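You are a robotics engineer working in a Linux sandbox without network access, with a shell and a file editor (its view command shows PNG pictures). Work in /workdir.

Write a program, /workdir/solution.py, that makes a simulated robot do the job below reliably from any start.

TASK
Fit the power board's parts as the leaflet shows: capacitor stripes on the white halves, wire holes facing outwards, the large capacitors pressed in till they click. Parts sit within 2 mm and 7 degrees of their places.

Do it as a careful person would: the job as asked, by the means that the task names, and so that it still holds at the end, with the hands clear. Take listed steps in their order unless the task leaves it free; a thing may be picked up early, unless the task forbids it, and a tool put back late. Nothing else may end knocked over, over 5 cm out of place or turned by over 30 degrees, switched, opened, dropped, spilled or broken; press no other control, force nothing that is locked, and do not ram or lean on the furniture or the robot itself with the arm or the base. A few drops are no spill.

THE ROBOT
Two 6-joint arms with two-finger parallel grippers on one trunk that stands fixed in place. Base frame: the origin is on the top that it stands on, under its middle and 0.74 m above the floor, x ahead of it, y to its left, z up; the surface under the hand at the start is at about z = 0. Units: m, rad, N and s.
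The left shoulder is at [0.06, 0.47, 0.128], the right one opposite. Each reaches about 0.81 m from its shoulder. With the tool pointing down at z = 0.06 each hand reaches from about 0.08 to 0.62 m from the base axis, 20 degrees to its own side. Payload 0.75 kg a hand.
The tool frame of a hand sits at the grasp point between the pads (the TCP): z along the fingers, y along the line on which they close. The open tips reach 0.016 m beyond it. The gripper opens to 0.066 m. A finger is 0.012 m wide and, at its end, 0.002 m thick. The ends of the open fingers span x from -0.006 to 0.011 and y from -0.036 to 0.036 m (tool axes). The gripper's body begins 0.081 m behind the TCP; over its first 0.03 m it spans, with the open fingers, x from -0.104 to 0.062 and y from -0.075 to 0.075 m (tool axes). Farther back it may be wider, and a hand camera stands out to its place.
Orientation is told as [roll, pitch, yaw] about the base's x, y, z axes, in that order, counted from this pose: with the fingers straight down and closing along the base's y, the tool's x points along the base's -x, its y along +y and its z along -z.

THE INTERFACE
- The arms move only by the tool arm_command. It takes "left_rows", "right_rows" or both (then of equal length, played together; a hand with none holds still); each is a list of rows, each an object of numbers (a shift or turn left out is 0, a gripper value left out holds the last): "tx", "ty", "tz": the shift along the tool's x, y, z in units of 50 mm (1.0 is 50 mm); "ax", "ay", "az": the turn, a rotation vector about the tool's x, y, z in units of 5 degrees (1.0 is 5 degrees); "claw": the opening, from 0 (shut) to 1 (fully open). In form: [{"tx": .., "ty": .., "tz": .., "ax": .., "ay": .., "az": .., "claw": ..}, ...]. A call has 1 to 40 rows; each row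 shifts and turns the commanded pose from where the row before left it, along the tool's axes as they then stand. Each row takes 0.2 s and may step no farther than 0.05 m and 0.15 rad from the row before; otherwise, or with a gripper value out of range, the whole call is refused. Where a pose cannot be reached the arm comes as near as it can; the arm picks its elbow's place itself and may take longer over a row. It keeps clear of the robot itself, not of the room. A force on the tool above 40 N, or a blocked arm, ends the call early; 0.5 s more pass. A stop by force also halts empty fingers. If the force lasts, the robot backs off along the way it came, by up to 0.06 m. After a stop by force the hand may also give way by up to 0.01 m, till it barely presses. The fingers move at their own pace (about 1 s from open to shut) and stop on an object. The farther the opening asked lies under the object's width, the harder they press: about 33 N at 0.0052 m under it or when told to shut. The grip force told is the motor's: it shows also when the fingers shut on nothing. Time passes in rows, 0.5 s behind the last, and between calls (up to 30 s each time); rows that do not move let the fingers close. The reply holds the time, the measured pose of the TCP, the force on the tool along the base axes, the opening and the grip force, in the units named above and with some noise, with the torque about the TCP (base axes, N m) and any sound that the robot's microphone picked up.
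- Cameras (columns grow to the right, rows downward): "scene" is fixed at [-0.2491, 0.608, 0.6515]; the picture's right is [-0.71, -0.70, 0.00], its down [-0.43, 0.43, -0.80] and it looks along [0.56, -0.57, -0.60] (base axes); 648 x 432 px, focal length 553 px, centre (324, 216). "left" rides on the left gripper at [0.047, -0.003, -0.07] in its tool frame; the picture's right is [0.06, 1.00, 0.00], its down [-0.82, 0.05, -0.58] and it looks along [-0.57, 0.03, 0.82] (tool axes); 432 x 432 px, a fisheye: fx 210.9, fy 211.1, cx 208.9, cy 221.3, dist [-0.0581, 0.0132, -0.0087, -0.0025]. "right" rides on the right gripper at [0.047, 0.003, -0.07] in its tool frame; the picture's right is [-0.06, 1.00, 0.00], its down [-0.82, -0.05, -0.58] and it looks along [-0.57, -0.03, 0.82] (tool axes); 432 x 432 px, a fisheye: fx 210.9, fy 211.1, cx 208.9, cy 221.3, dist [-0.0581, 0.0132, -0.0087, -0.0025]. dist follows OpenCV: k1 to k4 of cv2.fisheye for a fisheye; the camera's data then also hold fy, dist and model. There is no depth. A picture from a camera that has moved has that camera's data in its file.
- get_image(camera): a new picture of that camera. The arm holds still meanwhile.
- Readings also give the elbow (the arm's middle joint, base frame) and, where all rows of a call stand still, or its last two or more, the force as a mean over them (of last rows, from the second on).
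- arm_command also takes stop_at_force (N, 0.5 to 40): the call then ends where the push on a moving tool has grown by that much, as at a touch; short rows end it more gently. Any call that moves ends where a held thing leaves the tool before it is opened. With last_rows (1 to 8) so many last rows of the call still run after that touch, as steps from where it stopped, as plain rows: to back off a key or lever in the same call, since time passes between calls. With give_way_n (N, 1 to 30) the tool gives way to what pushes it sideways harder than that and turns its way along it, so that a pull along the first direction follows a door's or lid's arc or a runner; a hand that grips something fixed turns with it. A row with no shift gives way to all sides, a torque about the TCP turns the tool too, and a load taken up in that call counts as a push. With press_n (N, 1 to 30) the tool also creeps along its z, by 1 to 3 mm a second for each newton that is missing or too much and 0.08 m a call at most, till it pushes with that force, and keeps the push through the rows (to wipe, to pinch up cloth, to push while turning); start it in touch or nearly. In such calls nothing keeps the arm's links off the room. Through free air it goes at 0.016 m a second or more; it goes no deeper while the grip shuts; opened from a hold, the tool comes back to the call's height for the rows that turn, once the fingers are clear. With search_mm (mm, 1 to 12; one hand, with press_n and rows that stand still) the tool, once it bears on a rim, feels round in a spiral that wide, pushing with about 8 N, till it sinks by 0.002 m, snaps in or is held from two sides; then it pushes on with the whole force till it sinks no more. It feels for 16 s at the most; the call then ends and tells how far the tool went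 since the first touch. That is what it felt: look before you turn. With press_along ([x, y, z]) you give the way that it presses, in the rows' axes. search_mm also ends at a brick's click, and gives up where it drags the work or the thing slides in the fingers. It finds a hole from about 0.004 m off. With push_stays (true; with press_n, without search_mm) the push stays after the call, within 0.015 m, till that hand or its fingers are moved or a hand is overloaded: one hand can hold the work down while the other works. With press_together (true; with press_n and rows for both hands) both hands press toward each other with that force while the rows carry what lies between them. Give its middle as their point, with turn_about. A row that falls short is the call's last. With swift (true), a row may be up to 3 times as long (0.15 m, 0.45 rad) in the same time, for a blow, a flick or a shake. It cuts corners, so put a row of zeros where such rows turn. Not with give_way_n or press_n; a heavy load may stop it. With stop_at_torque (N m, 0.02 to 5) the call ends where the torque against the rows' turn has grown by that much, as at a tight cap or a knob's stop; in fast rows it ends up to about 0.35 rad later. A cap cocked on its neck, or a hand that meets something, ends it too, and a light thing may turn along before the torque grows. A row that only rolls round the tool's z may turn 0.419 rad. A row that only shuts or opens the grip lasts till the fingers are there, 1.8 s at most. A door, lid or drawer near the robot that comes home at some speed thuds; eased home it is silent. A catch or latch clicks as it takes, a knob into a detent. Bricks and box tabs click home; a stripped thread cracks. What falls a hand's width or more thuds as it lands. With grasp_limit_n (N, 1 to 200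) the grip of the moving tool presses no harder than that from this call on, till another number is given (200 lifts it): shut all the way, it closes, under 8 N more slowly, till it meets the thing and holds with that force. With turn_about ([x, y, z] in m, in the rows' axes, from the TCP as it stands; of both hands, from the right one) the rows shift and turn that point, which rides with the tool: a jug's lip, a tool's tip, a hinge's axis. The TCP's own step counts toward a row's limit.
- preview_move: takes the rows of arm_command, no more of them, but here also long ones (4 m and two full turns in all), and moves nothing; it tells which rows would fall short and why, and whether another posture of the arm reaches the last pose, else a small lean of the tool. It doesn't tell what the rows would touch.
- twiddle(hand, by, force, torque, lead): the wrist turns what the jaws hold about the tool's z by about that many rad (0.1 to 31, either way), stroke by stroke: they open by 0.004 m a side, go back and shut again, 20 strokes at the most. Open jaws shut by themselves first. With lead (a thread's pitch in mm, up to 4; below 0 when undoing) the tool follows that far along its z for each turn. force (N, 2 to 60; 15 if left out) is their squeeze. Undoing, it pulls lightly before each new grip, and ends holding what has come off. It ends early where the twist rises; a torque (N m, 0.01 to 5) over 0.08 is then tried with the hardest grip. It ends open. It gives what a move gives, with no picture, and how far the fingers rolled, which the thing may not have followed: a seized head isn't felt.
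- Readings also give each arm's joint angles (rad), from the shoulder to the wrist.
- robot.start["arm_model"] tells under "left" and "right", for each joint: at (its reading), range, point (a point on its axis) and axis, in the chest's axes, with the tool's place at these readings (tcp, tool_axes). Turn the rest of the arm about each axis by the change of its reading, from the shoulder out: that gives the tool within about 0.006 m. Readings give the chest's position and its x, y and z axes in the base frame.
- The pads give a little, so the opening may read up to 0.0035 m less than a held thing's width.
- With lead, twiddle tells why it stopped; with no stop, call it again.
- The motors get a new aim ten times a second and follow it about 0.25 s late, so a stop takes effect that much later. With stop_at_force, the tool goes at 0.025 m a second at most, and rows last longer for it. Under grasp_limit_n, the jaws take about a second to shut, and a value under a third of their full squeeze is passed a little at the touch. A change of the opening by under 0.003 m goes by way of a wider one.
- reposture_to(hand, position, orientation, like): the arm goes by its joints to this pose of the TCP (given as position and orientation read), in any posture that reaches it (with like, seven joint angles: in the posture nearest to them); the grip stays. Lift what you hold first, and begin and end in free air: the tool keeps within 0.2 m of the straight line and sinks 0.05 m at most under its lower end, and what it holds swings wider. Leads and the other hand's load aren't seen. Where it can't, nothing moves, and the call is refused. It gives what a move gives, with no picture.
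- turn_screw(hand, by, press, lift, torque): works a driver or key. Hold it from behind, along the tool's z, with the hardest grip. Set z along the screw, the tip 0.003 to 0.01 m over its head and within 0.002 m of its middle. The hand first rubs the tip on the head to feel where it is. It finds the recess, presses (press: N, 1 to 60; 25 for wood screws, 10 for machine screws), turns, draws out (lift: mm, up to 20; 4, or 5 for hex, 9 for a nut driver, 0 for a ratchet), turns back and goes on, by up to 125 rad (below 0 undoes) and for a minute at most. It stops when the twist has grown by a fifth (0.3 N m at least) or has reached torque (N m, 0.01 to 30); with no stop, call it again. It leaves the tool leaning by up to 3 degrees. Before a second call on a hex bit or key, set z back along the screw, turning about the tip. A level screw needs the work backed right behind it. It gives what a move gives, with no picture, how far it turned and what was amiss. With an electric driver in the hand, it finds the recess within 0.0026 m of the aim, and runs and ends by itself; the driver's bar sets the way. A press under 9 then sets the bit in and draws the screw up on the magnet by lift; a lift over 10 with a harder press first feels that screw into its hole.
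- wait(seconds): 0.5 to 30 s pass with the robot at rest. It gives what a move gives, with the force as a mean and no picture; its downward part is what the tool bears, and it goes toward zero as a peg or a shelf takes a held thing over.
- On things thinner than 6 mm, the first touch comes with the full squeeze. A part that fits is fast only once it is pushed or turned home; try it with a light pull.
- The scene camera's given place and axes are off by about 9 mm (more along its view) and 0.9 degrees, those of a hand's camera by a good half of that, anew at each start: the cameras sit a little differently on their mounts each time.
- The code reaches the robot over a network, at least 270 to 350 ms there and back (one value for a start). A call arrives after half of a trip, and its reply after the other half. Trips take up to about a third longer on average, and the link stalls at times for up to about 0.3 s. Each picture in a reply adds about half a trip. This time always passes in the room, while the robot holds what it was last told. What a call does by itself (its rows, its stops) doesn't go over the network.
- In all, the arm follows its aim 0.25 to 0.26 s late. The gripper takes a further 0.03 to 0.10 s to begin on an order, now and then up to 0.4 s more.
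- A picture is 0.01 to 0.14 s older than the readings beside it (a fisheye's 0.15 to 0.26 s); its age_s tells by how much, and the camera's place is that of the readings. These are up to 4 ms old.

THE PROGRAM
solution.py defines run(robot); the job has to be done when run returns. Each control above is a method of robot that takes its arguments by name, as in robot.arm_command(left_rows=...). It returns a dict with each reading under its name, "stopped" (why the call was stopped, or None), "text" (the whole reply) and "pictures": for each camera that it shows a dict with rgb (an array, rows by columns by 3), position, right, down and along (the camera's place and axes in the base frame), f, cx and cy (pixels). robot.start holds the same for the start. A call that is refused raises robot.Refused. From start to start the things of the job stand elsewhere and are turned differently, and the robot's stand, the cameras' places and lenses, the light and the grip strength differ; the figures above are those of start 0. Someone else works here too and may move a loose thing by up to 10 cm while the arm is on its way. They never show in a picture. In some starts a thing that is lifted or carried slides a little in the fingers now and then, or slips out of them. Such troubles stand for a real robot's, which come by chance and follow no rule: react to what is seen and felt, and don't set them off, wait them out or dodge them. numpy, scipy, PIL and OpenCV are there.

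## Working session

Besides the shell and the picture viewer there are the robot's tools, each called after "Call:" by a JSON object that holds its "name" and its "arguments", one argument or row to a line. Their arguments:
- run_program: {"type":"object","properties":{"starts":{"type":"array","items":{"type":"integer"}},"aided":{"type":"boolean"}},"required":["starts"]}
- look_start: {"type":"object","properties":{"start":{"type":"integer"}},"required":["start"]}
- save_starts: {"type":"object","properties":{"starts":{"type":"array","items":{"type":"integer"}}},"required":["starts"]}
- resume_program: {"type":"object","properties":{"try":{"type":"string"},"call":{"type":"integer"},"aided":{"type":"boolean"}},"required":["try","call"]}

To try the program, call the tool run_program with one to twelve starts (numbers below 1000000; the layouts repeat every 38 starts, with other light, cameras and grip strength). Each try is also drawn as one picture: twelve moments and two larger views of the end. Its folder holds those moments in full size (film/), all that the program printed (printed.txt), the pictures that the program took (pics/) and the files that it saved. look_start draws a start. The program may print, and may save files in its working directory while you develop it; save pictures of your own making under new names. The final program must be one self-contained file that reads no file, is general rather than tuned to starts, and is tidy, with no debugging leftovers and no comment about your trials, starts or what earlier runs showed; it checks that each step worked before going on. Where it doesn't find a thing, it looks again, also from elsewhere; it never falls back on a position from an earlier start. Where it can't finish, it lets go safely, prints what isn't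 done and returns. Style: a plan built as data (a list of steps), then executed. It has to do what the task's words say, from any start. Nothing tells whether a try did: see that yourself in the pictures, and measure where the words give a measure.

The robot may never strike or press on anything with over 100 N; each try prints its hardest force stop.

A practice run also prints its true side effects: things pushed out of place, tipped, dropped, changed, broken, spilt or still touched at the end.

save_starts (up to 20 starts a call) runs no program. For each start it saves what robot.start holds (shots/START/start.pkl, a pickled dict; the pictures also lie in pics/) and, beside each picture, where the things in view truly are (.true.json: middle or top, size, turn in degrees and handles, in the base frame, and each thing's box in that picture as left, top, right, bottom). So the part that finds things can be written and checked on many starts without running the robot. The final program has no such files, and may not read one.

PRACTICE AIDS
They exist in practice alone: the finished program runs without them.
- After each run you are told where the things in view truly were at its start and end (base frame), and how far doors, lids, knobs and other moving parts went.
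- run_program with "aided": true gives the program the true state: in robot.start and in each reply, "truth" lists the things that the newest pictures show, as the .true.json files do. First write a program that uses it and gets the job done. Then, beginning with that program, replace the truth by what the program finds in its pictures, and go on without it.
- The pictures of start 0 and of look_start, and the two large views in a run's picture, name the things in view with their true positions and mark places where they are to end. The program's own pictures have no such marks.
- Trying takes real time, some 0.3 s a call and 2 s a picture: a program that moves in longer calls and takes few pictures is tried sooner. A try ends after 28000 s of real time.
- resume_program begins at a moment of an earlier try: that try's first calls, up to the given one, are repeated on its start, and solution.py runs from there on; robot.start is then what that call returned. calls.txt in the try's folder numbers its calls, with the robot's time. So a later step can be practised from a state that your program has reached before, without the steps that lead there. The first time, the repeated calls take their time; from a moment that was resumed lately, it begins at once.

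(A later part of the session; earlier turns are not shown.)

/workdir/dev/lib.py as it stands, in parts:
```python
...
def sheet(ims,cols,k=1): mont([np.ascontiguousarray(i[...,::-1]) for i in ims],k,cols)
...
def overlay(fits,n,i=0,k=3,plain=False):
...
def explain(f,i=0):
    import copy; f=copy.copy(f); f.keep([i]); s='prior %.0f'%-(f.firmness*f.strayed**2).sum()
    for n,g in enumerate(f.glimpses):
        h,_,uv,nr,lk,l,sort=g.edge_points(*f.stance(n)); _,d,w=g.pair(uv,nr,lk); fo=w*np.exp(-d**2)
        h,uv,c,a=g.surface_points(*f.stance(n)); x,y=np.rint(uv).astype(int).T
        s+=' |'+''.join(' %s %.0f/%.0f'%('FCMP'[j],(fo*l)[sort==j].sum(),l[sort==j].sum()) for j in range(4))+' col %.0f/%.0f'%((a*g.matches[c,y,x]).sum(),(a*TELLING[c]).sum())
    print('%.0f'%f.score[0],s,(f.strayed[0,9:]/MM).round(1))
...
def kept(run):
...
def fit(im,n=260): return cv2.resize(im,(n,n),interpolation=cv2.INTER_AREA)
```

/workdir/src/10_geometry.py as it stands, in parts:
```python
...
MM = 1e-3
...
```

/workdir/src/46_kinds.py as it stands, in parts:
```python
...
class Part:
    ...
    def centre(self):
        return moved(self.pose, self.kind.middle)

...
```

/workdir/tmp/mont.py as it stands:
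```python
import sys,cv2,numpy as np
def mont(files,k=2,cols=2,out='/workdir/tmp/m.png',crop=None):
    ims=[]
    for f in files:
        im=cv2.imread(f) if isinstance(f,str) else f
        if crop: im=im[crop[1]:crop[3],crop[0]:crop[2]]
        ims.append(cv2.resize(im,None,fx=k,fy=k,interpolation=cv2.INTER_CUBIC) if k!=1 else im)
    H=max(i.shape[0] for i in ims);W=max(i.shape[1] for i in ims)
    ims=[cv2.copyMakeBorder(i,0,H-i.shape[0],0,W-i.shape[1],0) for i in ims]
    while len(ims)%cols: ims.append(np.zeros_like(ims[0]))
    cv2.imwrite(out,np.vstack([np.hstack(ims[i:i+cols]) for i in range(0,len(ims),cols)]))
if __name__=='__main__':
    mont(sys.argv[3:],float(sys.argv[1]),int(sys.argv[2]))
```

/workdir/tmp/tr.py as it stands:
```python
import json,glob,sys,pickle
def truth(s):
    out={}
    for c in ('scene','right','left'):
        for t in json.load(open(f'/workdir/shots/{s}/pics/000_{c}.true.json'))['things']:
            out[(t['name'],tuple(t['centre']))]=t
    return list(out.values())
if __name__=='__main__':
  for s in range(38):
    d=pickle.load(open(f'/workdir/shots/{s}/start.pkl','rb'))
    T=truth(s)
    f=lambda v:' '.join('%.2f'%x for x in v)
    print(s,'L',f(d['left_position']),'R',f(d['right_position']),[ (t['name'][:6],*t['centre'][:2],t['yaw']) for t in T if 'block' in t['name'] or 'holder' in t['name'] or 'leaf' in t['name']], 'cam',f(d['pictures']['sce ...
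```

```bash
cd /workdir; cut -c1-190 runs/022_start0/trace.txt
```

```text
   2  == find the board and calibrate the arms cpu 1
 114  calibrated 16 [  0.    0.  -90.2] [273.2 -21.   22. ] cpu 8
 114  == find the parts cpu 8
 174  surveyed 15 blocks 2 cpu 49
 174  wedged large capacitor [207. 182.  32.] t2 foot 5.6 large capacitor [310. 258.  32.] t0 foot 6.1 screw terminal [422. 254.  21.] t1 foot 6.2
 174  == fit the screw terminal at (-80, -52) mm of the board cpu 49
 210  examined screw terminal 0.37 -> screw terminal [422. 255.  21.] t1 foot 6.5 0.57 true [423. 254.  19.] t2
 210  rocking l(15,0,h12) {1: 34, -1: 34}
 216  spot 0.74 [-0. -0.  1.] [-0.5  0.2  0.9]
 225  closed l(15,0,h12) width 22.0/22.8
 237  free False 0.05 block [(7, 0), (12, 3)] opening 22.2 22.0
 242  STOPPED left stopped in row 1 (left hand): the held thing left the tool; the commanded pose is now the measured one
 248  TROUBLE the left arm was stopped: stopped in row 1 (left hand): the held thing left the tool; the commanded pose is now the measured one ['pull_out', 'move', 'follow', 'send']
 258   STOPPED left stopped in row 17 (left hand): the force on the tool passed its limit at 40 N (the readings are from after the stop); the commanded pose is now the measured one
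 259  TROUBLE the left arm was stopped: stopped in row 17 (left hand): the force on the tool passed its limit at 40 N (the readings are from after the stop); the commanded pose is now the me
 272  examined screw terminal 0.57 -> None None
 280  examined screw terminal 0.57 -> screw terminal [422. 254.  21.] t10 foot 6.2 0.32 true [422. 253.  20.] t10
 280  rocking l(15,90,h12) {1: 34, -1: 34}
 287  spot 0.68 [ 0. -0. -1.] [-0.1 -0.6  1.7]
 295  closed l(15,90,h12) width 11.2/11.6
 307  free True 0.76 block [(6, 0), (6, 0)] opening 11.2 11.2
 333  held 0.67 1400 rival 1334 [-43.  -1. 175.] [ 0.   0.3 -0.2] sway [-0.4  0.5  0.1]
 333  route l(13,90,h12) 0.0 cpu 0.1
 333  insert tilt 13
 339   board q 0.90 [ 0.01 -0.24 -0.11]
 339   slide 0.3 share 0.67
 346   peck aim [ 0. -0.] hover [ 0.1 -0.7  0.4] [1.1 0.  3.3] end [-0.3  0.   0.2] [-0.1 -0.2 -3.8] F4
 348   bear 8 [-0.3  0.1  0.2] [-0.  -0.1  2.1] F13
 357  seat screw terminal 2 0.60 [ 1.4 -1.   0.6] [ 0.4 -0.1  0.3] true [ 2.1 -0.2] z+0.6 yaw 0 tilt 0
 357  == fit the large capacitor at (-16, 40) mm of the board cpu 55
 365  examined large capacitor 0.43 -> large capacitor [206. 181.  31.] t1 foot 5.0 0.64 true [207. 181.  29.] t0
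 365  rocking l(15,150,h21) {1: 34, -1: 34}
 372  spot 0.73 [ 0.  0. -2.] [-0.4 -0.6 -1.1]
 378  closed l(15,150,h21) width 23.5/24.6
 390  free True 0.94 block [(6, 0), (6, 0)] opening 23.5 23.5
 426  held 0.65 2414 rival 2223 [  1. -12.   5.] [ 2.   0.  -7.6] sway [-0.   2.   1.3]
 426  route l(3,180,h13) 0.0 cpu 0.4
 426  insert tilt 3
 433   board q 0.76 [-0.02  0.14  0.15]
 433   slide 0.5 share 0.47
 438   peck aim [0. 0.] hover [ 0.5 -0.2  0.3] [0.7 0.  3.9] end [ 0.5 -0.1  0.3] [0.6 0.  2.1] F10
 441   peck aim [-0.5  0. ] hover [ 0.2 -0.1  0.2] [0.3 0.2 2.5] end [-0.2  0.1  0.3] [0.4 0.  2.1] F7
 447   peck aim [-0.8  0. ] hover [-0.2  0.2 -0.1] [-1.3  0.2  2.7] end [-0.1  0.1 -0.4] [-1.1  0.1  2.3] F9
 448   board q 0.69 [0.   0.29 0.06]
 448   slide 1.0 share 0.40
 455   peck aim [-0.2 -1. ] hover [ 0.2 -0.2 -0.1] [ 0.2 -0.8  8.1] end [0.  0.3 0.3] [ 1.  -0.1  2.3] F8
 461   peck aim [-0.2 -1. ] hover [-0.6  0.3  0.2] [-1.4  0.1  3.6] end [-0.8  0.3  0.4] [-1.  -0.1  2.1] F8
 468   peck aim [0.  1.2] hover [ 0.4 -0.1 -0.2] [1.4 1.2 3.4] end [0.4 0.4 0.3] [0.4 1.2 2.3] F4
 469   board q 0.70 [ 0.   -0.39 -0.36]
 469   slide 0.5 share 0.36
 476   peck aim [ 0.  -1.3] hover [ 0.1 -0.1 -0.5] [ 0.8 -0.9  3.5] end [ 0.3 -0.1 -0.4] [ 1.1 -0.8  2.6] F7
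 478   peck aim [-0.3 -1.3] hover [-0.  -0.1 -0.1] [-0.  -1.3  3. ] end [-0.3  0.3  0. ] [-0.5 -1.9  2.9] F5
 484   peck aim [-0.7  1.5] hover [ 0.7  0.4 -0.5] [-1.2  2.2  8.7] end [ 0.3  1.  -0.5] [-2.   1.6  3. ] F4
 486   board q 0.71 [0.05 0.29 0.48]
 486   slide 0.5 share 0.35
 493   peck aim [-0.5  1.5] hover [ 0.2  0.1 -0.6] [-0.1  0.9  5. ] end [ 0.2  0.1 -0.2] [-0.5  1.   2.3] F4
 499   peck aim [-0.3 -1.2] hover [ 0.2 -0.6  0.5] [0.4 0.1 4.4] end [ 0.1 -0.6  0.9] [ 0.1 -0.   2.3] F6
 505   peck aim [2. 1.] hover [ 0.5 -0.5 -0.1] [ 4.3  2.7 10. ] end [ 0.2  0.  -0.1] [3.6 2.  2.8] F12
 505  TROUBLE the pins of the large capacitor did not find their holes ['fit', 'advance', 'insert']
 518  FIND BOARD
 521   board q 0.89 [-0.09 -0.18 -0.15]
 521  board moved [ 0.   0.  -0.1] [-0.2 -0.1  0. ]
 521  route l(3,180,h13) 0.0 cpu 0.0
 559  held 0.69 2475 rival 2231 [0. 5. 2.] [-0.9  0.2  3.3] sway [-0.1 -0.5  1.2]
 559  route l(8,0,h17) 0.0 cpu 0.0
 559  insert tilt 8
 565   board q 0.80 [ 0.06  0.21 -0.03]
 565   slide 0.3 share 0.66
 572   peck aim [0. 0.] hover [-0.1 -0.2 -0.4] [0.4 0.6 2.3] end [-0.2  0.1 -0.1] [-0.7  0.6 -1.6] F4
 578   peck aim [ 0.2 -0.2] hover [-0.1 -0.  -0. ] [ 0.5 -0.6  3.6] end [-0.3  0.2 -0.1] [ 0.4 -1.  -0.4] F1
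 584   peck aim [0.5 0.2] hover [ 0.2 -0.  -0. ] [2.2 0.7 5.9] end [0.  0.4 0.4] [ 2.5  0.6 -0.3] F4
 586   board q 0.72 [-0.03 -0.01  0.26]
 586   slide 0.3 share 0.49
 592   peck aim [0.5 0.2] hover [0.3 0.  0.3] [0.6 1.  7. ] end [-0.2  0.4  0.3] [0.7 0.1 0.2] F2
 596   peck aim [-0.8 -0.5] hover [-0.  -0.3  0.1] [ 0.4 -0.3  6.1] end [-0.6  0.6 -0. ] [-2.  -1.7 -0.3] F4
 602   peck aim [-0.7 -0.3] hover [ 0.6 -0.7  0. ] [0.8 1.8 6.9] end [ 0.  -0.2 -0.2] [-0.5  1.7 -0.3] F2
 604   board q 0.73 [ 0.01 -0.07 -0.07]
 604   slide 0.0 share 0.49
 610   peck aim [-0.7 -0.5] hover [ 0.  -0.9  0.1] [ 0.3 -0.9  4.5] end [ 0.  -0.7  0.3] [-1.  -1.2  2.9] F2
 617   peck aim [0.3 0.5] hover [ 0.7 -0.8  0.1] [ 1.6  1.7 10.5] end [ 0.  -0.1  0.1] [ 0.9 -0.3  3.4] F1
 623   peck aim [-1.  0.] hover [ 0.8 -0.5 -0.7] [0.3 1.9 4.7] end [ 0.3 -0.2 -1.1] [0.3 0.4 1. ] F3
 624   board q 0.73 [-0.   -0.03  0.2 ]
 624   slide 0.0 share 0.50
 631   peck aim [-1.5 -0. ] hover [ 0.5  0.1 -0.9] [-1.7  0.3  3.1] end [ 0.5  0.1 -1. ] [-1.7  0.1 -0.1] F6
 634   peck aim [1.  1.7] hover [ 0.4 -0.3 -0.3] [1.9 1.9 5.6] end [-0. -0. -0.] [1.7 1.2 0.9] F-0
 640   peck aim [ 1.  -1.8] hover [-0.2 -0.5 -0.8] [ 1.8 -2.3  4.1] end [-0.2 -0.2 -0.8] [ 0.6 -3.  -0. ] F2
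 640  TROUBLE the pins of the large capacitor did not find their holes ['fit', 'advance', 'insert']
 656  FIND BOARD
 658   board q 0.89 [-0.03 -0.11 -0.43]
 658  board moved [ 0.  0. -0.] [-0.1 -0.4  0. ]
 658  route l(8,0,h17) 0.0 cpu 0.0
 699  held 0.73 2578 rival 2428 [0. 1. 0.] [-0.9 -0.3  1. ] sway [-0.4 -1.3  0. ]
 699  route l(9,180,h17) 0.0 cpu 0.0
 699  insert tilt 9
 707   board q 0.82 [0.01 0.26 0.11]
 707   slide 0.3 share 0.66
 714   peck aim [-0. -0.] hover [ 0.  -0.5  0.2] [ 0.8 -0.2  2.9] end [-0.  -0.1  0.4] [ 0.7 -0.3 -1.1] F3
 721   peck aim [-0.5  0.2] hover [ 0.3 -0.2 -0.2] [-0.   0.5  7.2] end [ 0.2  0.1 -0.4] [-0.4 -0.4  1.3] F2
 727   peck aim [-0.2  0.7] hover [0.7 0.2 0. ] [0.5 2.2 7.7] end [ 0.2  1.  -0.1] [-1.2  1.   0.6] F1
 728   board q 0.75 [-0.01  0.02 -0.06]
 728   slide 0.5 share 0.58
 733   peck aim [0.3 0.7] hover [ 0.4 -0.3  0. ] [ 2.2  1.4 10.3] end [-0.2  0.7  0.1] [-0.1  0.7 -1. ] F2
 739   peck aim [-0.2 -1.3] hover [-0.4 -0.2  0.3] [ 0.1 -2.3  1.4] end [-0.4  0.4  0.2] [-1.3 -2.1 -0.9] F2
 745   peck aim [1.  0.8] hover [ 0.2  0.1 -0.3] [1.6 1.  6.9] end [-0.5  1.1 -0.4] [ 0.2 -0.4 -2. ] F4
 746   board q 0.74 [ 0.04 -0.07  0.11]
 746   slide 1.3 share 0.46
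 749  route l(9,180,h17) 0.0 cpu 0.0
 759  TROUBLE no clear way for the right arm ['fit', 'advance', 'inspect', 'travel']
 772  == fit the large capacitor at (26, 40) mm of the board cpu 91
 772  route l(9,180,h17) r(90,90,h5) l(0,0,h15) 7.1 cpu 0.3
 800  held 0.73 2692 rival 2488 [-1.  2. -1.] [0.7 0.2 3.3] sway [-0.6 -0.8 -0. ]
 800  route l(11,0,h21) r(90,90,h5) l(0,0,h15) 7.1 cpu 0.3
 810  slide 0.2 share 0.76
 816  spot 0.79 [ 2.  3. -0.] [ 1.7  0.2 -0.3]
 822  closed r(90,90,h5) width 23.2/24.6
 825  route r(90,180,h5) l(0,90,h15) 4.9 cpu 0.3
 855  held 0.70 2537 rival 2405 [ 1. -1. -1.] [ 1.9 -0.5 -2.1] sway [1.4 1.1 1.5]
 855  route r(91,0,h4) l(0,90,h15) 4.9 cpu 0.4
 869  slide 1.2 share 0.68
 877  spot 0.71 [-1. -1.  1.] [-1.4  1.4 -0.7]
 883  closed l(0,90,h15) width 23.2/24.6
 886  route l(0,180,h14) 0.0 cpu 0.0
 913  held 0.71 2523 rival 2344 [ 0. -0.  1.] [ 0.7  0.3 -0.3] sway [-0.6 -0.8 -0.4]
 913  route l(0,0,h14) 0.0 cpu 0.0
 913  insert tilt 0
 934   board q 0.70 [-0.03  0.    0.17]
 934   slide 0.3 share 0.66
 941   peck aim [0. 0.] hover [ 0.6 -0.4  0.2] [ 1.4 -0.1 -1.4] end [ 0.5 -0.4  0.1] [ 1.4 -0.2 -1.4] F3
 948   peck aim [-0.3  0. ] hover [0.2 0.1 0. ] [0.  0.9 4.2] end [ 0.   0.6 -0.1] [-0.6 -0.  -0.9] F3
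 952   peck aim [0.3 0.2] hover [-0.  -0.5 -0.4] [1.6 1.  7.9] end [-0.2  0.1 -0.2] [ 1.6  0.6 -1. ] F3
 954   board q 0.65 [ 0.01 -0.07  0.09]
 954   slide 0.5 share 0.54
 961   peck aim [0. 0.] hover [-0.  -0.5  0.2] [0.9 0.3 7.7] end [-0.4 -0.3  0.2] [1.2 0.1 0.5] F1
 964   peck aim [-0.2 -0.2] hover [ 0.2 -0.2  0. ] [ 0.1 -0.3  1.1] end [ 0.2 -0.3 -0.4] [0.1 0.2 0.4] F0
 971   peck aim [-0.2 -1. ] hover [ 0.4 -0.2 -0.2] [ 1.3 -0.4  7.1] end [-0.   0.7 -0.2] [-1.5 -1.9 -0.8] F6
 972   board q 0.67 [ 0.04  0.01 -0.01]
 972   slide 0.7 share 0.54
 979   peck aim [ 0. -1.] hover [-0.   0.2  0. ] [-0.5 -0.7  6. ] end [-0.2  0.8 -0.1] [-1.2 -1.1 -0.9] F6
 985   peck aim [-0.5  1.3] hover [0.1 0.4 0.1] [-0.6 -0.1  0.3] end [0.5 0.4 0.3] [-0.4  3.7 -0.8] F4
 991   peck aim [-0.5  1.3] hover [-0.3 -0.3  0. ] [0.1 1.3 3. ] end [-0.6  0.3  0.2] [-1.8  0.4 -0.1] F2
 992   board q 0.65 [-0.04 -0.08  0.09]
 992   slide 1.3 share 0.47
 995  route l(0,0,h14) 0.0 cpu 0.0
1019  held 0.73 2839 rival 2685 [0. 4. 0.] [-1.  -0.1  0.5] sway [-0.6 -0.9 -0.6]
1019  route l(4,0,h15) 0.0 cpu 0.0
1019  insert tilt 4
1039   board q 0.73 [-0.03  0.24  0.01]
1039   slide 0.0 share 0.69
1044   peck aim [0. 0.] hover [ 0.  -0.   0.1] [0.2 0.5 1.5] end [-0.   0.1  0.1] [ 0.3  0.6 -1.7] F3
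1050   peck aim [-0.3 -0.5] hover [-0.2 -0.7  0.3] [ 1.7 -0.4  1.4] end [-0.1 -0.7  0.4] [ 2.1 -0.5 -1.2] F3
1056   peck aim [-0.3 -0.5] hover [-0.1 -0.   0.1] [0.7 0.2 0.3] end [-0.1  0.1  0.1] [ 0.2  0.1 -0.5] F1
1058   board q 0.68 [ 0.03 -0.16  0.14]
1058   slide 0.5 share 0.59
1065   peck aim [-0.5 -0.5] hover [-0.  -0.5  0.4] [ 1.  -0.1  6.7] end [-0.1 -0.   0.5] [-0.5 -0.1 -1.6] F2
1071   peck aim [ 0. -1.] hover [ 0.7 -1.9 -0.3] [ 4.8  0.5 18.9] end [-0.   0.1 -0.2] [ 2.5  0.1 -1.1] F1
1077   peck aim [ 0. -1.] hover [ 0.3 -0.4 -0. ] [1.1 0.8 7.4] end [ 0.1  0.1 -0.2] [ 0.6 -0.  -2.1] F7
1078   board q 0.67 [ 0.03  0.11 -0.02]
1078   slide 0.5 share 0.60
1086   peck aim [-0.3 -1.3] hover [-0.1 -0.1 -0.1] [-1.2 -1.2  2.7] end [-0.2  0.4  0.3] [-1.7 -1.2 -1.4] F-1
1092   peck aim [ 0.3 -1.3] hover [ 0.5 -0.4  0.1] [ 2.   0.1 10. ] end [0.1 0.7 0.4] [ 0.3 -0.4 -2. ] F4
1098   peck aim [-1.  1.] hover [ 0.6  0.1 -0.2] [-1.5  1.4  0.3] end [ 0.5  0.1 -0.3] [-1.7  1.6  1.4] F0
1099   board q 0.67 [-0.06 -0.09 -0.22]
1099   slide 1.0 share 0.55
1106   peck aim [ 0.  -1.5] hover [0.2 0.3 0.5] [ 0.3 -0.7  2.8] end [0.2 0.4 0.6] [-0.1 -0.3 -4.7] F10
1108   HEARD snap
1108   bear 10 [0.2 0.4 0.5] [ 0.1 -0.5 -0.9] F12
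1124  seat large capacitor 2 0.58 [ 1.2  0.7 -0.7] [-0.6 -0.1 -0. ] true [1.9 0.1] z+1.1 yaw 0 tilt 1
1124  == review cpu 105
1150  board q 0.91 [ 0.03 -0.25 -0.62]
1150  seat screw terminal 4 0.62 [ 0.9  1.1 -0.3] [-0.4  0.3  0.5] true [ 2.2 -0.2] z+0.6 yaw 0 tilt 0
1150  seat large capacitor 4 0.55 [1.3 0.6 0.2] [-0.2  0.5 -0.3] true [1.9 0.1] z+1.1 yaw 0 tilt 1
1150  == put down cpu 106
1160  examined choke 0.38 -> choke [162.   8.  17.] t0 foot -0.2 0.55 true [164.   6.  14.] t0
1173  spot 0.76 [1. 0. 0.] [-1.1  0.1 -1.5]
1179  closed l(15,0,h11) width 18.2/19.8
1181  PUT_DOWN choke
1199  examined choke 0.55 -> choke [112. 105.   9.] t90 foot -1.2 0.62 true [111. 103.  10.] t90
1199  == shove cpu 114
1209  examined film capacitor 0.68 -> film capacitor [ 73. 267.   4.] t89 foot -1.9 0.75 true [ 78. 265.   6.] t90
1209  SHOVE film capacitor
1225  examined film capacitor 0.75 -> film capacitor [ 91. 286.   4.] t90 foot -1.7 0.73 true [ 95. 282.   6.] t90
1225  == find board cpu 116
1225  FIND BOARD
1229   board q 0.75 [-0.18  0.16  0.46]
1239   board q 0.78 [ 0.03  0.11 -0.46]
1239  board moved [  0.    0.  -17.2] [-35.9  53.7   0. ]
1239  == back cpu 128
1252  end cpu 128
```

```bash
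cd /workdir/dev; cat > k1.py <<'EOF'
from lib import *
run,what=sys.argv[1:3]; times=[float(t) for t in sys.argv[3:]]
L,K,V,items=kept(run); ims=[]
for t in times:
    w,c,kind,make=min((it for it in items if it[0]==what),key=lambda it:abs(it[1]-t)); f=make(); print(w,c,kind,f.share[:2],f.score[:3],f.centre[0]/MM); explain(f)
    row=[fit(overlay(f,n),300) for n in range(len(f.glimpses))]; ims+=row
sheet(ims,len(row) if len(row)>1 else 4)
EOF
python k1.py 022_start0 held 410 545 685 790
```

```text
held 411.9 large capacitor [0.655 0.649] [2413.603 2356.658 2223.283] [6.644 0.046 2.223]
2414 prior -11 | F 49/119 C 117/405 M 42/246 P 0/0 col 7147/7519 | F 25/68 C 134/195 M 21/33 P 13/20 col 2272/2331 | F 27/72 C 132/215 M 0/0 P 11/21 col 3377/3543 | F 29/64 C 125/191 M 0/0 P 14/20 col 1997/2053 | F 19/62 C 111/183 M 59/62 P 19/20 col 2736/2891 [ 0.   0.2  0.2  0.1 -0.2  0.   0.1 -0.1 -0.1  0. ]
held 544.6 large capacitor [0.691 0.654] [2475.1   2230.534 2222.707] [5.722 0.205 5.486]
2475 prior -6 | F 9/119 C 130/343 M 178/222 P 0/0 col 7066/7101 | F 24/58 C 93/196 M 15/37 P 8/24 col 1469/1513 | F 6/68 C 106/217 M 15/27 P 17/26 col 4020/4106 | F 6/59 C 128/205 M 0/0 P 4/24 col 1833/1849 | F 0/0 C 105/171 M 71/79 P 12/22 col 3065/3076 [ 0.   0.2  0.2 -0.  -0.1 -0.1 -0.1  0.  -0.1  0.1]
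held 685.6 large capacitor [0.727 0.691] [2578.28  2428.412 2400.995] [ 4.84  -0.085  6.465]
2578 prior -10 | F 6/115 C 103/327 M 155/215 P 0/0 col 6950/6986 | F 46/77 C 126/189 M 1/12 P 8/17 col 2571/2646 | F 30/81 C 150/189 M 0/0 P 7/15 col 2892/2998 | F 34/73 C 126/189 M 0/0 P 14/19 col 2677/2701 | F 11/65 C 99/194 M 50/57 P 16/20 col 2757/2911 [ 0.   0.2  0.3 -0.1 -0.2  0.1  0.   0.  -0.2 -0. ]
held 786.0 large capacitor [0.731 0.681] [2692.496 2487.986 2413.53 ] [5.559 0.114 9.734]
2692 prior -10 | F 6/110 C 101/313 M 161/205 P 0/0 col 6530/6557 | F 37/76 C 135/211 M 24/45 P 17/22 col 2490/2574 | F 36/78 C 138/219 M 0/0 P 18/20 col 3493/3626 | F 16/65 C 130/202 M 0/0 P 20/23 col 2595/2658 | F 9/61 C 97/199 M 65/72 P 15/23 col 3021/3176 [ 0.   0.2  0.2 -0.1 -0.1 -0.1  0.1 -0.  -0.2  0.2]
```

View /workdir/tmp/m.png

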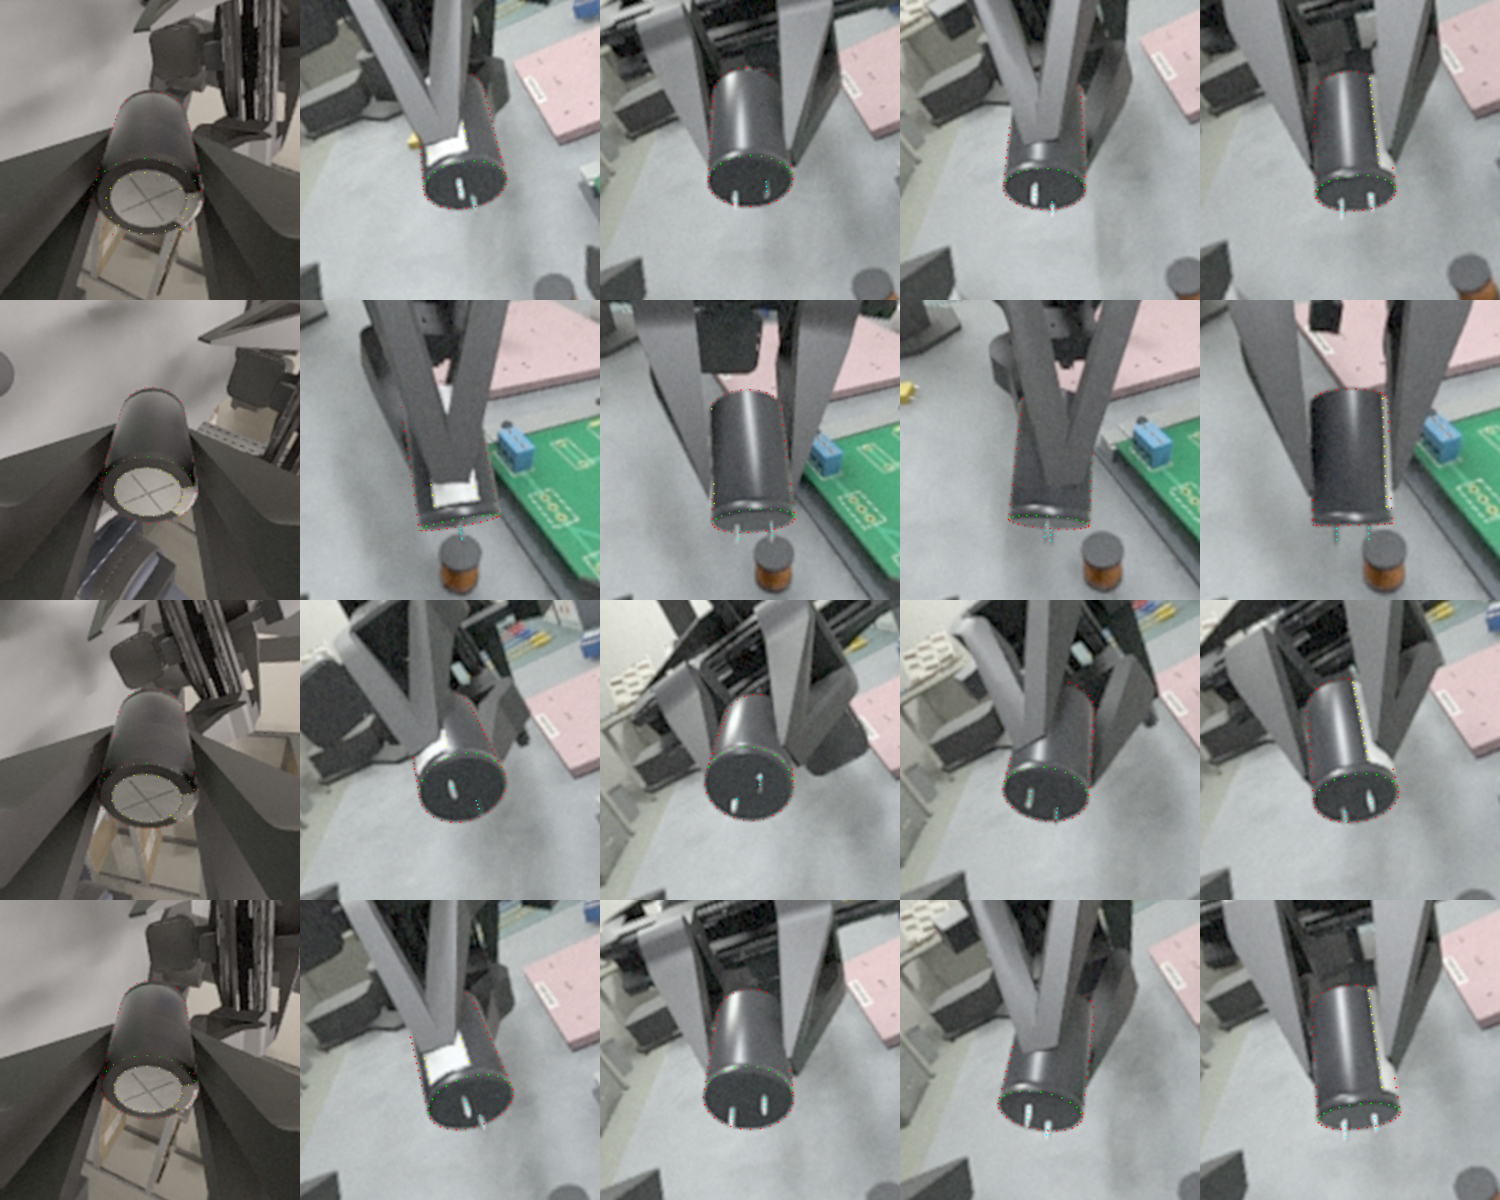

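```bash
cd /workdir; cut -c1-170 runs/022_start2/trace.txt; grep -v "board q\|slide" runs/022_start4/trace.txt | cut -c1-170 
```

```text
   2  == find the board and calibrate the arms cpu 1
 109  calibrated 16 [  0.    0.  -90.2] [274.4 -20.8  22. ] cpu 8
 109  == find the parts cpu 8
 168  surveyed 14 blocks 2 cpu 53
 168  wedged power relay [212. 341.  25.] t0 foot 6.2
 168  == fit the power relay at (2, -42) mm of the board cpu 53
 204  examined power relay 0.34 -> power relay [212. 341.  25.] t1 foot 6.2 0.53 true [212. 340.  22.] t0
 204  rocking l(15,90,h12) {1: 34, -1: 34}
 209  spot 0.90 [0. 0. 0.] [-0.3 -0.1  0.4]
 215  closed l(15,90,h12) width 27.8/29.0
 219  STOPPED left stopped in row 12 (left hand): the force on the tool passed its limit at 40 N (the readings are from after the stop); the commanded pose is now the mea
 225  TROUBLE the left arm was stopped: stopped in row 12 (left hand): the force on the tool passed its limit at 40 N (the readings are from after the stop); the commande
 234  examined power relay 0.53 -> None None
 242  examined power relay 0.42 -> power relay [125.  73.  19.] t1 foot 0.4 0.51 true [125.  72.  16.] t0
 242  route l(0,0,h12) 0.2 cpu 0.3
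 246  spot 0.64 [1. 1. 0.] [-0.2  0.4  0.6]
 254  closed l(0,0,h12) width 12.0/12.8
 256  route l(0,180,h14) 0.0 cpu 0.0
 282  held 0.69 1267 rival 932 [-0. -1.  0.] [ 0.2 -0.1  1.6] sway [-0.3  0.4  1. ]
 282  route l(1,0,h16) 0.0 cpu 0.0
 282  insert tilt 1
 295   board q 0.78 [0.01 0.1  0.09]
 295   slide 0.3 share 0.44
 302   peck aim [0. 0.] hover [-0.1  0.2  0.1] [ 0.1 -0.3  1.5] end [-0.2  0.6  0.4] [-0.6  0.2 -5.5] F8
 304   bear 8 [-0.1  0.7  0.4] [-0.6  0.2  0.4] F16
 318  seat power relay 2 0.78 [0.4 0.  0.4] [-0.2  0.6 -0.2] true [2.2 0. ] z+0.6 yaw 0 tilt 0
 318  == review cpu 59
 342  board q 0.91 [-0.04  0.16 -0.37]
 342  seat power relay 4 0.63 [ 1.8  1.9 -0.1] [-0.8  1.1  0.3] true [2.2 0. ] z+0.6 yaw 0 tilt 0
 342  == put down cpu 60
 350  examined choke 0.35 -> choke [384. 421.  16.] t0 foot -0.7 0.46 true [384. 420.  14.] t0
 359  spot 0.71 [ 0. -0.  0.] [ 0.2  1.4 -0.7]
 365  closed l(15,0,h11) width 18.4/19.8
 366  PUT_DOWN choke
 381  examined choke 0.46 -> choke [113. 210.   8.] t90 foot -1.5 0.56 true [111. 208.  10.] t90
 381  == shove cpu 67
 392  examined film capacitor 0.68 -> film capacitor [ 400. -130.    4.] t91 foot -1.4 0.76 true [ 404. -132.    6.] t90
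 392  SHOVE film capacitor
 408  examined film capacitor 0.76 -> film capacitor [ 427. -143.    4.] t90 foot -1.1 0.82 true [ 431. -145.    6.] t90
 408  == find board cpu 69
 408  FIND BOARD
 412   board q 0.83 [-0.23  0.28  0.49]
 422   board q 0.77 [ 0.1  -0.03 -0.38]
 422  board moved [  0.    0.  -17.1] [-35.9  53.8   0. ]
 422  == back cpu 82
 437  end cpu 82
   2  == find the board and calibrate the arms cpu 0
 112  calibrated 16 [  0.    0.  -90.2] [279.5 -22.5  22. ] cpu 7
 112  == find the parts cpu 7
 172  surveyed 16 blocks 2 cpu 67
 172  wedged film capacitor [246. 324.  21.] t1 foot 5.7 large capacitor [376. 330.  32.] t1 foot 6.0 heat sink [ 277. -236.   31.] t0 foot 5.9
 172  == fit the film capacitor at (-72, -14) mm of the board cpu 67
 208  examined film capacitor 0.66 -> film capacitor [246. 324.  21.] t2 foot 5.0 0.63 true [240. 324.  19.] t3
 208  rocking l(0,0,h12) {1: 34, -1: 34}
 214  spot 0.91 [-1.  1. -0.] [ 0.6 -0.4 -0.3]
 222  closed l(0,0,h12) width 25.0/26.0
 234  free True 0.96 block [(6, 0), (6, 0)] opening 25.2 25.0
 263  held 0.84 1898 rival 1898 [  -7.    3. -179.] [ 1.8  0.2 -2.5] sway [ 0.  -0.8  0.5]
 263  route l(5,1,h9) 0.0 cpu 0.1
 263  insert tilt 5
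 278   peck aim [0. 0.] hover [-0.1  0.1 -0.1] [-0.1 -0.6  2.8] end [ 0.3 -0.5 -0.1] [ 0.5 -0.5 -5.6] F2
 279   bear 8 [ 0.4 -0.5 -0. ] [ 0.6 -0.5  0.4] F14
 289  seat film capacitor 2 0.90 [0.4 0.6 0.1] [-0.1  0.2 -0.2] true [ 2.  -0.2] z+0.6 yaw 0 tilt 0
 289  == fit the heat sink at (72, 42) mm of the board cpu 70
 300  examined heat sink 0.28 -> heat sink [ 277. -236.   31.] t0 foot 6.5 0.35 true [ 274. -236.   28.] t0
 300  rocking r(0,0,h19) {1: 34, -1: 34}
 312  spot 0.46 [-0. -0. -1.] [-0.3 -0.3 -0.5]
 318  closed r(0,0,h19) width 34.8/34.8
 320  STOPPED right stopped in row 7 (right hand): the force on the tool passed its limit at 46 N (the readings are from after the stop); the commanded pose is now the me
 326  STOPPED right stopped in row 3 (right hand): the held thing left the tool; the commanded pose is now the measured one
 327  TROUBLE the right arm was stopped: stopped in row 3 (right hand): the held thing left the tool; the commanded pose is now the measured one ['let_go', 'move', 'follo
 344  examined heat sink 0.35 -> heat sink [ 263. -242.   31.] t0 foot 6.3 0.32 true [ 260. -242.   28.] t0
 344  rocking r(30,0,h19) {1: 34, -1: 34}
 355  spot 0.36 [-0. -1. -0.] [-0.2 -0.2  0.1]
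 362  closed r(30,0,h19) width 34.6/34.8
 374  free False 0.23 block [(9, 1), (16, 8)] opening 34.8 34.6
 382  STOPPED right stopped in row 13 (right hand): the held thing left the tool; the commanded pose is now the measured one
 387  TROUBLE the right arm was stopped: stopped in row 13 (right hand): the held thing left the tool; the commanded pose is now the measured one ['pull_out', 'move', 'fo
 398  examined heat sink 0.32 -> None None
 409  examined heat sink 0.15 -> buzzer [215.  34.   9.] t90 foot -0.2 0.29 true [460.  12.  10.] t0
 422  examined large capacitor 0.53 -> large capacitor [471. 384.  11.] t90 foot -0.9 0.65 true [462. 387.  13.] t90
 422  SEARCH heat sink [ 0.275 -0.243  0.037]
 463  examined heat sink 0.45 -> None None
 475  examined heat sink 0.40 -> None None
 487  examined heat sink 0.24 -> heat sink [ 261. -264.   31.] t180 foot 12.2 0.33 true [ 257. -264.   28.] t0
 487  route r(180,0,h14) l(15,90,h14) 4.0 cpu 0.4
 499  spot 0.36 [-0. -0. -0.] [-0.4 -0.4 -0.2]
 506  closed r(180,0,h14) width 34.6/34.8
 507  route r(180,180,h16) l(15,90,h14) 4.0 cpu 0.1
 512  STOPPED right stopped in row 17 (right hand): the held thing left the tool; the commanded pose is now the measured one
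 512  TROUBLE the right arm was stopped: stopped in row 17 (right hand): the held thing left the tool; the commanded pose is now the measured one ['travel', 'go', 'follow
 520   SEARCH heat sink [ 0.145 -0.136  0.026]
 532  == fit the large capacitor at (-16, 40) mm of the board cpu 142
 557  examined large capacitor 0.36 -> large capacitor [375. 332.  31.] t1 foot 5.4 0.49 true [369. 332.  30.] t0
 557  rocking l(15,150,h21) {1: 34, -1: 34}
 567  spot 0.76 [ 0.  0. -0.] [ 0.1 -0.5  0.4]
 572  closed l(15,150,h21) width 23.4/24.6
 585  free True 0.76 block [(6, 0), (6, 0)] opening 24.4 23.7
 611  held 0.71 2264 rival 2142 [-3.  8.  3.] [ 1.2 -0.3 -5.9] sway [ 0.  -1.6 -0.6]
 611  route l(7,0,h15) 0.0 cpu 0.4
 611  insert tilt 7
 639   peck aim [0. 0.] hover [-0.8 -0.3 -0.4] [-0.7  0.8  0.5] end [-0.9 -0.2 -0.3] [-0.3  0.5 -1.3] F5
 643   peck aim [ 0.3 -0.5] hover [0.  0.1 0.1] [ 0.9 -0.6  2.7] end [0.  0.1 0.1] [ 1.9  0.  -0.6] F3
 649   peck aim [ 0.  -0.5] hover [-0.1 -0.5  0. ] [ 0.4 -0.7  3.1] end [ 0.  -0.2 -0.1] [-0.1 -0.3  0.2] F2
 657   peck aim [ 0.2 -0.5] hover [-0.1 -0.4 -0.1] [ 0.4 -0.2  7. ] end [-0.3  0.3 -0.1] [-0.8 -0.3 -1. ] F3
 664   peck aim [0.7 0.5] hover [ 0.3 -0.6  0.1] [2.9 1.6 9.7] end [-0.2  0.6 -0.1] [ 0.8  0.2 -0.8] F2
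 670   peck aim [ 0.3 -1.2] hover [ 0.4 -0.3 -0.2] [ 0.1 -0.7  5.3] end [ 0.4  0.  -0. ] [-0.4 -0.   0.1] F2
 673  route l(7,0,h15) 0.0 cpu 0.0
 698  held 0.71 2403 rival 2268 [1. 2. 1.] [-0.2  0.1 -1. ] sway [ 0.  -0.8  0.2]
 698  route l(6,0,h14) 0.0 cpu 0.0
 698  insert tilt 6
 725   peck aim [0. 0.] hover [-0.1 -0.1 -0.1] [ 0.3 -0.   4. ] end [-0.3 -0.1 -0.1] [ 0.4  0.  -0.4] F8
 729   peck aim [-0.5 -0. ] hover [ 0.1 -0.  -0.1] [0.3 0.1 3.7] end [ 0.3 -0.5 -0.1] [2.9 1.3 0.5] F4
 735   peck aim [-0.5 -0. ] hover [-0.  -0.4  0.2] [ 0.6 -0.   3.6] end [-0.2 -0.   0.2] [-0.2  0.   0.1] F4
 741   peck aim [-0.5 -0.5] hover [ 0.3 -0.5 -0.3] [0.  0.2 4.8] end [ 0.4 -0.2 -0.2] [0.4 0.2 1. ] F4
 747   peck aim [-0.5 -0.7] hover [ 0.  -0.6 -0. ] [1.  0.3 7.8] end [-0.1  0.  -0. ] [0.4 0.4 1.1] F2
 752   peck aim [-0.5 -1. ] hover [ 0.1 -0.2 -0.1] [ 0.3 -0.8  5.4] end [-0.   0.3 -0.1] [-0.9 -0.3 -0. ] F3
 757   peck aim [ 0.5 -1.3] hover [ 0.5 -0.2  0. ] [ 1.2 -0.9  6.4] end [ 0.4  0.1 -0.1] [ 1.  -0.8  0.6] F4
 764   peck aim [-0.7  1.2] hover [-0.  -0.4  0. ] [1.  1.9 8.9] end [-0.3  0.5  0.3] [-1.   1.5  1.2] F1
 768   peck aim [-0.3 -1.5] hover [ 0.3 -0.6 -0. ] [ 0.9 -1.   7.1] end [ 0.1 -0.  -0. ] [-0.  -1.   0.9] F3
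 777   peck aim [0.7 1.5] hover [ 0.1 -0.4 -0.2] [1.2 2.3 6.7] end [-0.2  0.1 -0.1] [0.1 1.9 0.5] F6
 783   peck aim [-1.7 -0.5] hover [ 0.1 -0.   0. ] [-1.9 -0.1  4.3] end [ 0.1 -0.3  0. ] [-0.5 -0.2  1.2] F4
 787   peck aim [1.7 0.5] hover [ 0.3 -0.2 -0.1] [2.7 1.2 8.3] end [-0.   0.5 -0.4] [1.7 0.5 0.5] F5
 787  TROUBLE the pins of the large capacitor did not find their holes ['fit', 'advance', 'insert']
 794  FIND BOARD
 797  board moved [0. 0. 0.] [-0.4 -0.   0. ]
 797  route l(6,0,h14) 0.0 cpu 0.0
 829  held 0.73 2072 rival 1935 [  -4. -178.    2.] [-0.1  0.3  0.2] sway [-0.4 -0.   0.2]
 829  route l(177,180,h26) r(0,90,h25) 4.6 cpu 0.4
 850  spot 0.23 [-3.  1.  3.] [  6.6 -12.4   6.2]
 850  TROUBLE the large capacitor does not show where it was ['advance', 'hand_over', 'close_on', 'spot']
 867  route l(177,180,h26) r(0,90,h25) 4.6 cpu 0.3
 894  held 0.72 2373 rival 2294 [  -7. -178.   -1.] [-0.7 -0.1  1.2] sway [-0.3 -1.7 -0.8]
 894  route l(2,180,h15) 0.0 cpu 0.0
 894  insert tilt 2
 908   peck aim [0. 0.] hover [-0.2  0.  -0.1] [ 0.2 -0.1  1. ] end [-0.2  0.2  0.4] [-0.7  0.8 -1.7] F6
 914   peck aim [ 0.2 -0.3] hover [ 0.1  0.3 -0.2] [ 1.1 -1.1  4.1] end [-0.1  0.7 -0.1] [ 0.1 -1.6 -0.8] F5
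 918   peck aim [0.3 0. ] hover [0.3 0.  0. ] [0.4 0.2 2.6] end [-0.1  0.2  0.2] [-0.  -1.2  0.3] F1
 922  route l(2,180,h15) 0.0 cpu 0.0
 952  held 0.74 2520 rival 2416 [-0.  1.  1.] [-0.7  0.1  0.1] sway [-0.2 -1.6 -0.7]
 952  route l(1,180,h15) 0.0 cpu 0.0
 952  insert tilt 1
 971   peck aim [0. 0.] hover [ 0.1 -0.4  0.1] [0.7 0.5 4.6] end [-0.1  0.2  0.1] [-0.2  0.5 -1.8] F4
 977   peck aim [ 0.2 -0.5] hover [-0.1  0.1  0.4] [ 1.  -0.3  4.6] end [-0.2  0.6  0.5] [-0.3 -0.4 -0.9] F4
 984   peck aim [ 0.7 -0.2] hover [0.2 0.2 0.4] [ 1.  -0.6  1.7] end [0.2 0.3 0.4] [ 0.6 -0.3 -0.8] F6
 992   peck aim [0.5 1. ] hover [ 0.2 -0.4 -0.1] [0.8 1.3 4.4] end [-0.3 -0.  -0.1] [ 0.6 -0.4  0.2] F2
 998   peck aim [-1.2  0. ] hover [ 0.3 -0.5  0.3] [-0.9  0.3  4.2] end [ 0.2 -0.5  0.3] [-0.4  0.3  1.1] F2
1004   peck aim [0.8 1.3] hover [ 0.4 -0.6  0.4] [2.8 2.9 8.4] end [0.1 0.3 0.3] [ 1.4  2.3 -1. ] F6
1011   peck aim [-1. -1.] hover [ 0.3 -0.2  0.2] [-0.4 -0.7  3.8] end [0.1 0.2 0.3] [-1.4 -1.1 -0.9] F3
1017   peck aim [0.7 1. ] hover [-0.1 -0.2  0.4] [1.7 0.9 6.7] end [-0.4  0.5  0.4] [ 0.2  0.5 -0.8] F2
1023   peck aim [-1.5  1. ] hover [0.1 0.2 0. ] [-2.   1.   2.9] end [-0.3  0.3  0. ] [-2.8  1.  -0.9] F3
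1031   peck aim [ 0.5 -1.7] hover [ 0.4 -0.6  0.1] [ 1.7 -0.3  7.3] end [0.2 0.1 0.1] [ 0.1 -0.8 -0.8] F3
1038   peck aim [-0.7  1.5] hover [-0.1 -0.3 -0.2] [-0.1  1.8  8. ] end [-0.2 -0.  -0. ] [ 0.5  2.6 -0.7] F1
1040   peck aim [1.7 0.2] hover [ 0.1  0.1 -0.2] [2.3 0.8 2.9] end [ 0.   0.6 -0. ] [ 2.2  0.8 -0.8] F1
1040  TROUBLE the pins of the large capacitor did not find their holes ['fit', 'advance', 'insert']
1053  == review cpu 166
1073  seat film capacitor 4 0.87 [1.2 0.5 0.6] [-0.1  0.4 -0.3] true [ 2.1 -0.3] z+0.6 yaw 0 tilt 0
1073  == put down cpu 167
1081  examined choke 0.49 -> choke [395. 117.  16.] t1 foot -0.7 0.53 true [390. 117.  14.] t0
1089  spot 0.70 [ 1. -0. -0.] [ 0.3  0.3 -0.1]
1094  closed l(15,0,h11) width 18.2/19.8
1096  PUT_DOWN choke
1123  examined choke 0.53 -> choke [102. 256.  14.] t31 foot -3.0 0.64 true [ 95. 255.  12.] t32
1123  == shove cpu 174
1191  surveyed 17 blocks 2 cpu 227
1191  TROUBLE no film capacitor was found ['sh', 'locate']
1191  == find board cpu 227
1191  FIND BOARD
1233  board moved [  0.    0.  -17.2] [-35.9  53.2   0. ]
1233  == back cpu 240
1233  PUT_DOWN large capacitor
1254  end cpu 241
```

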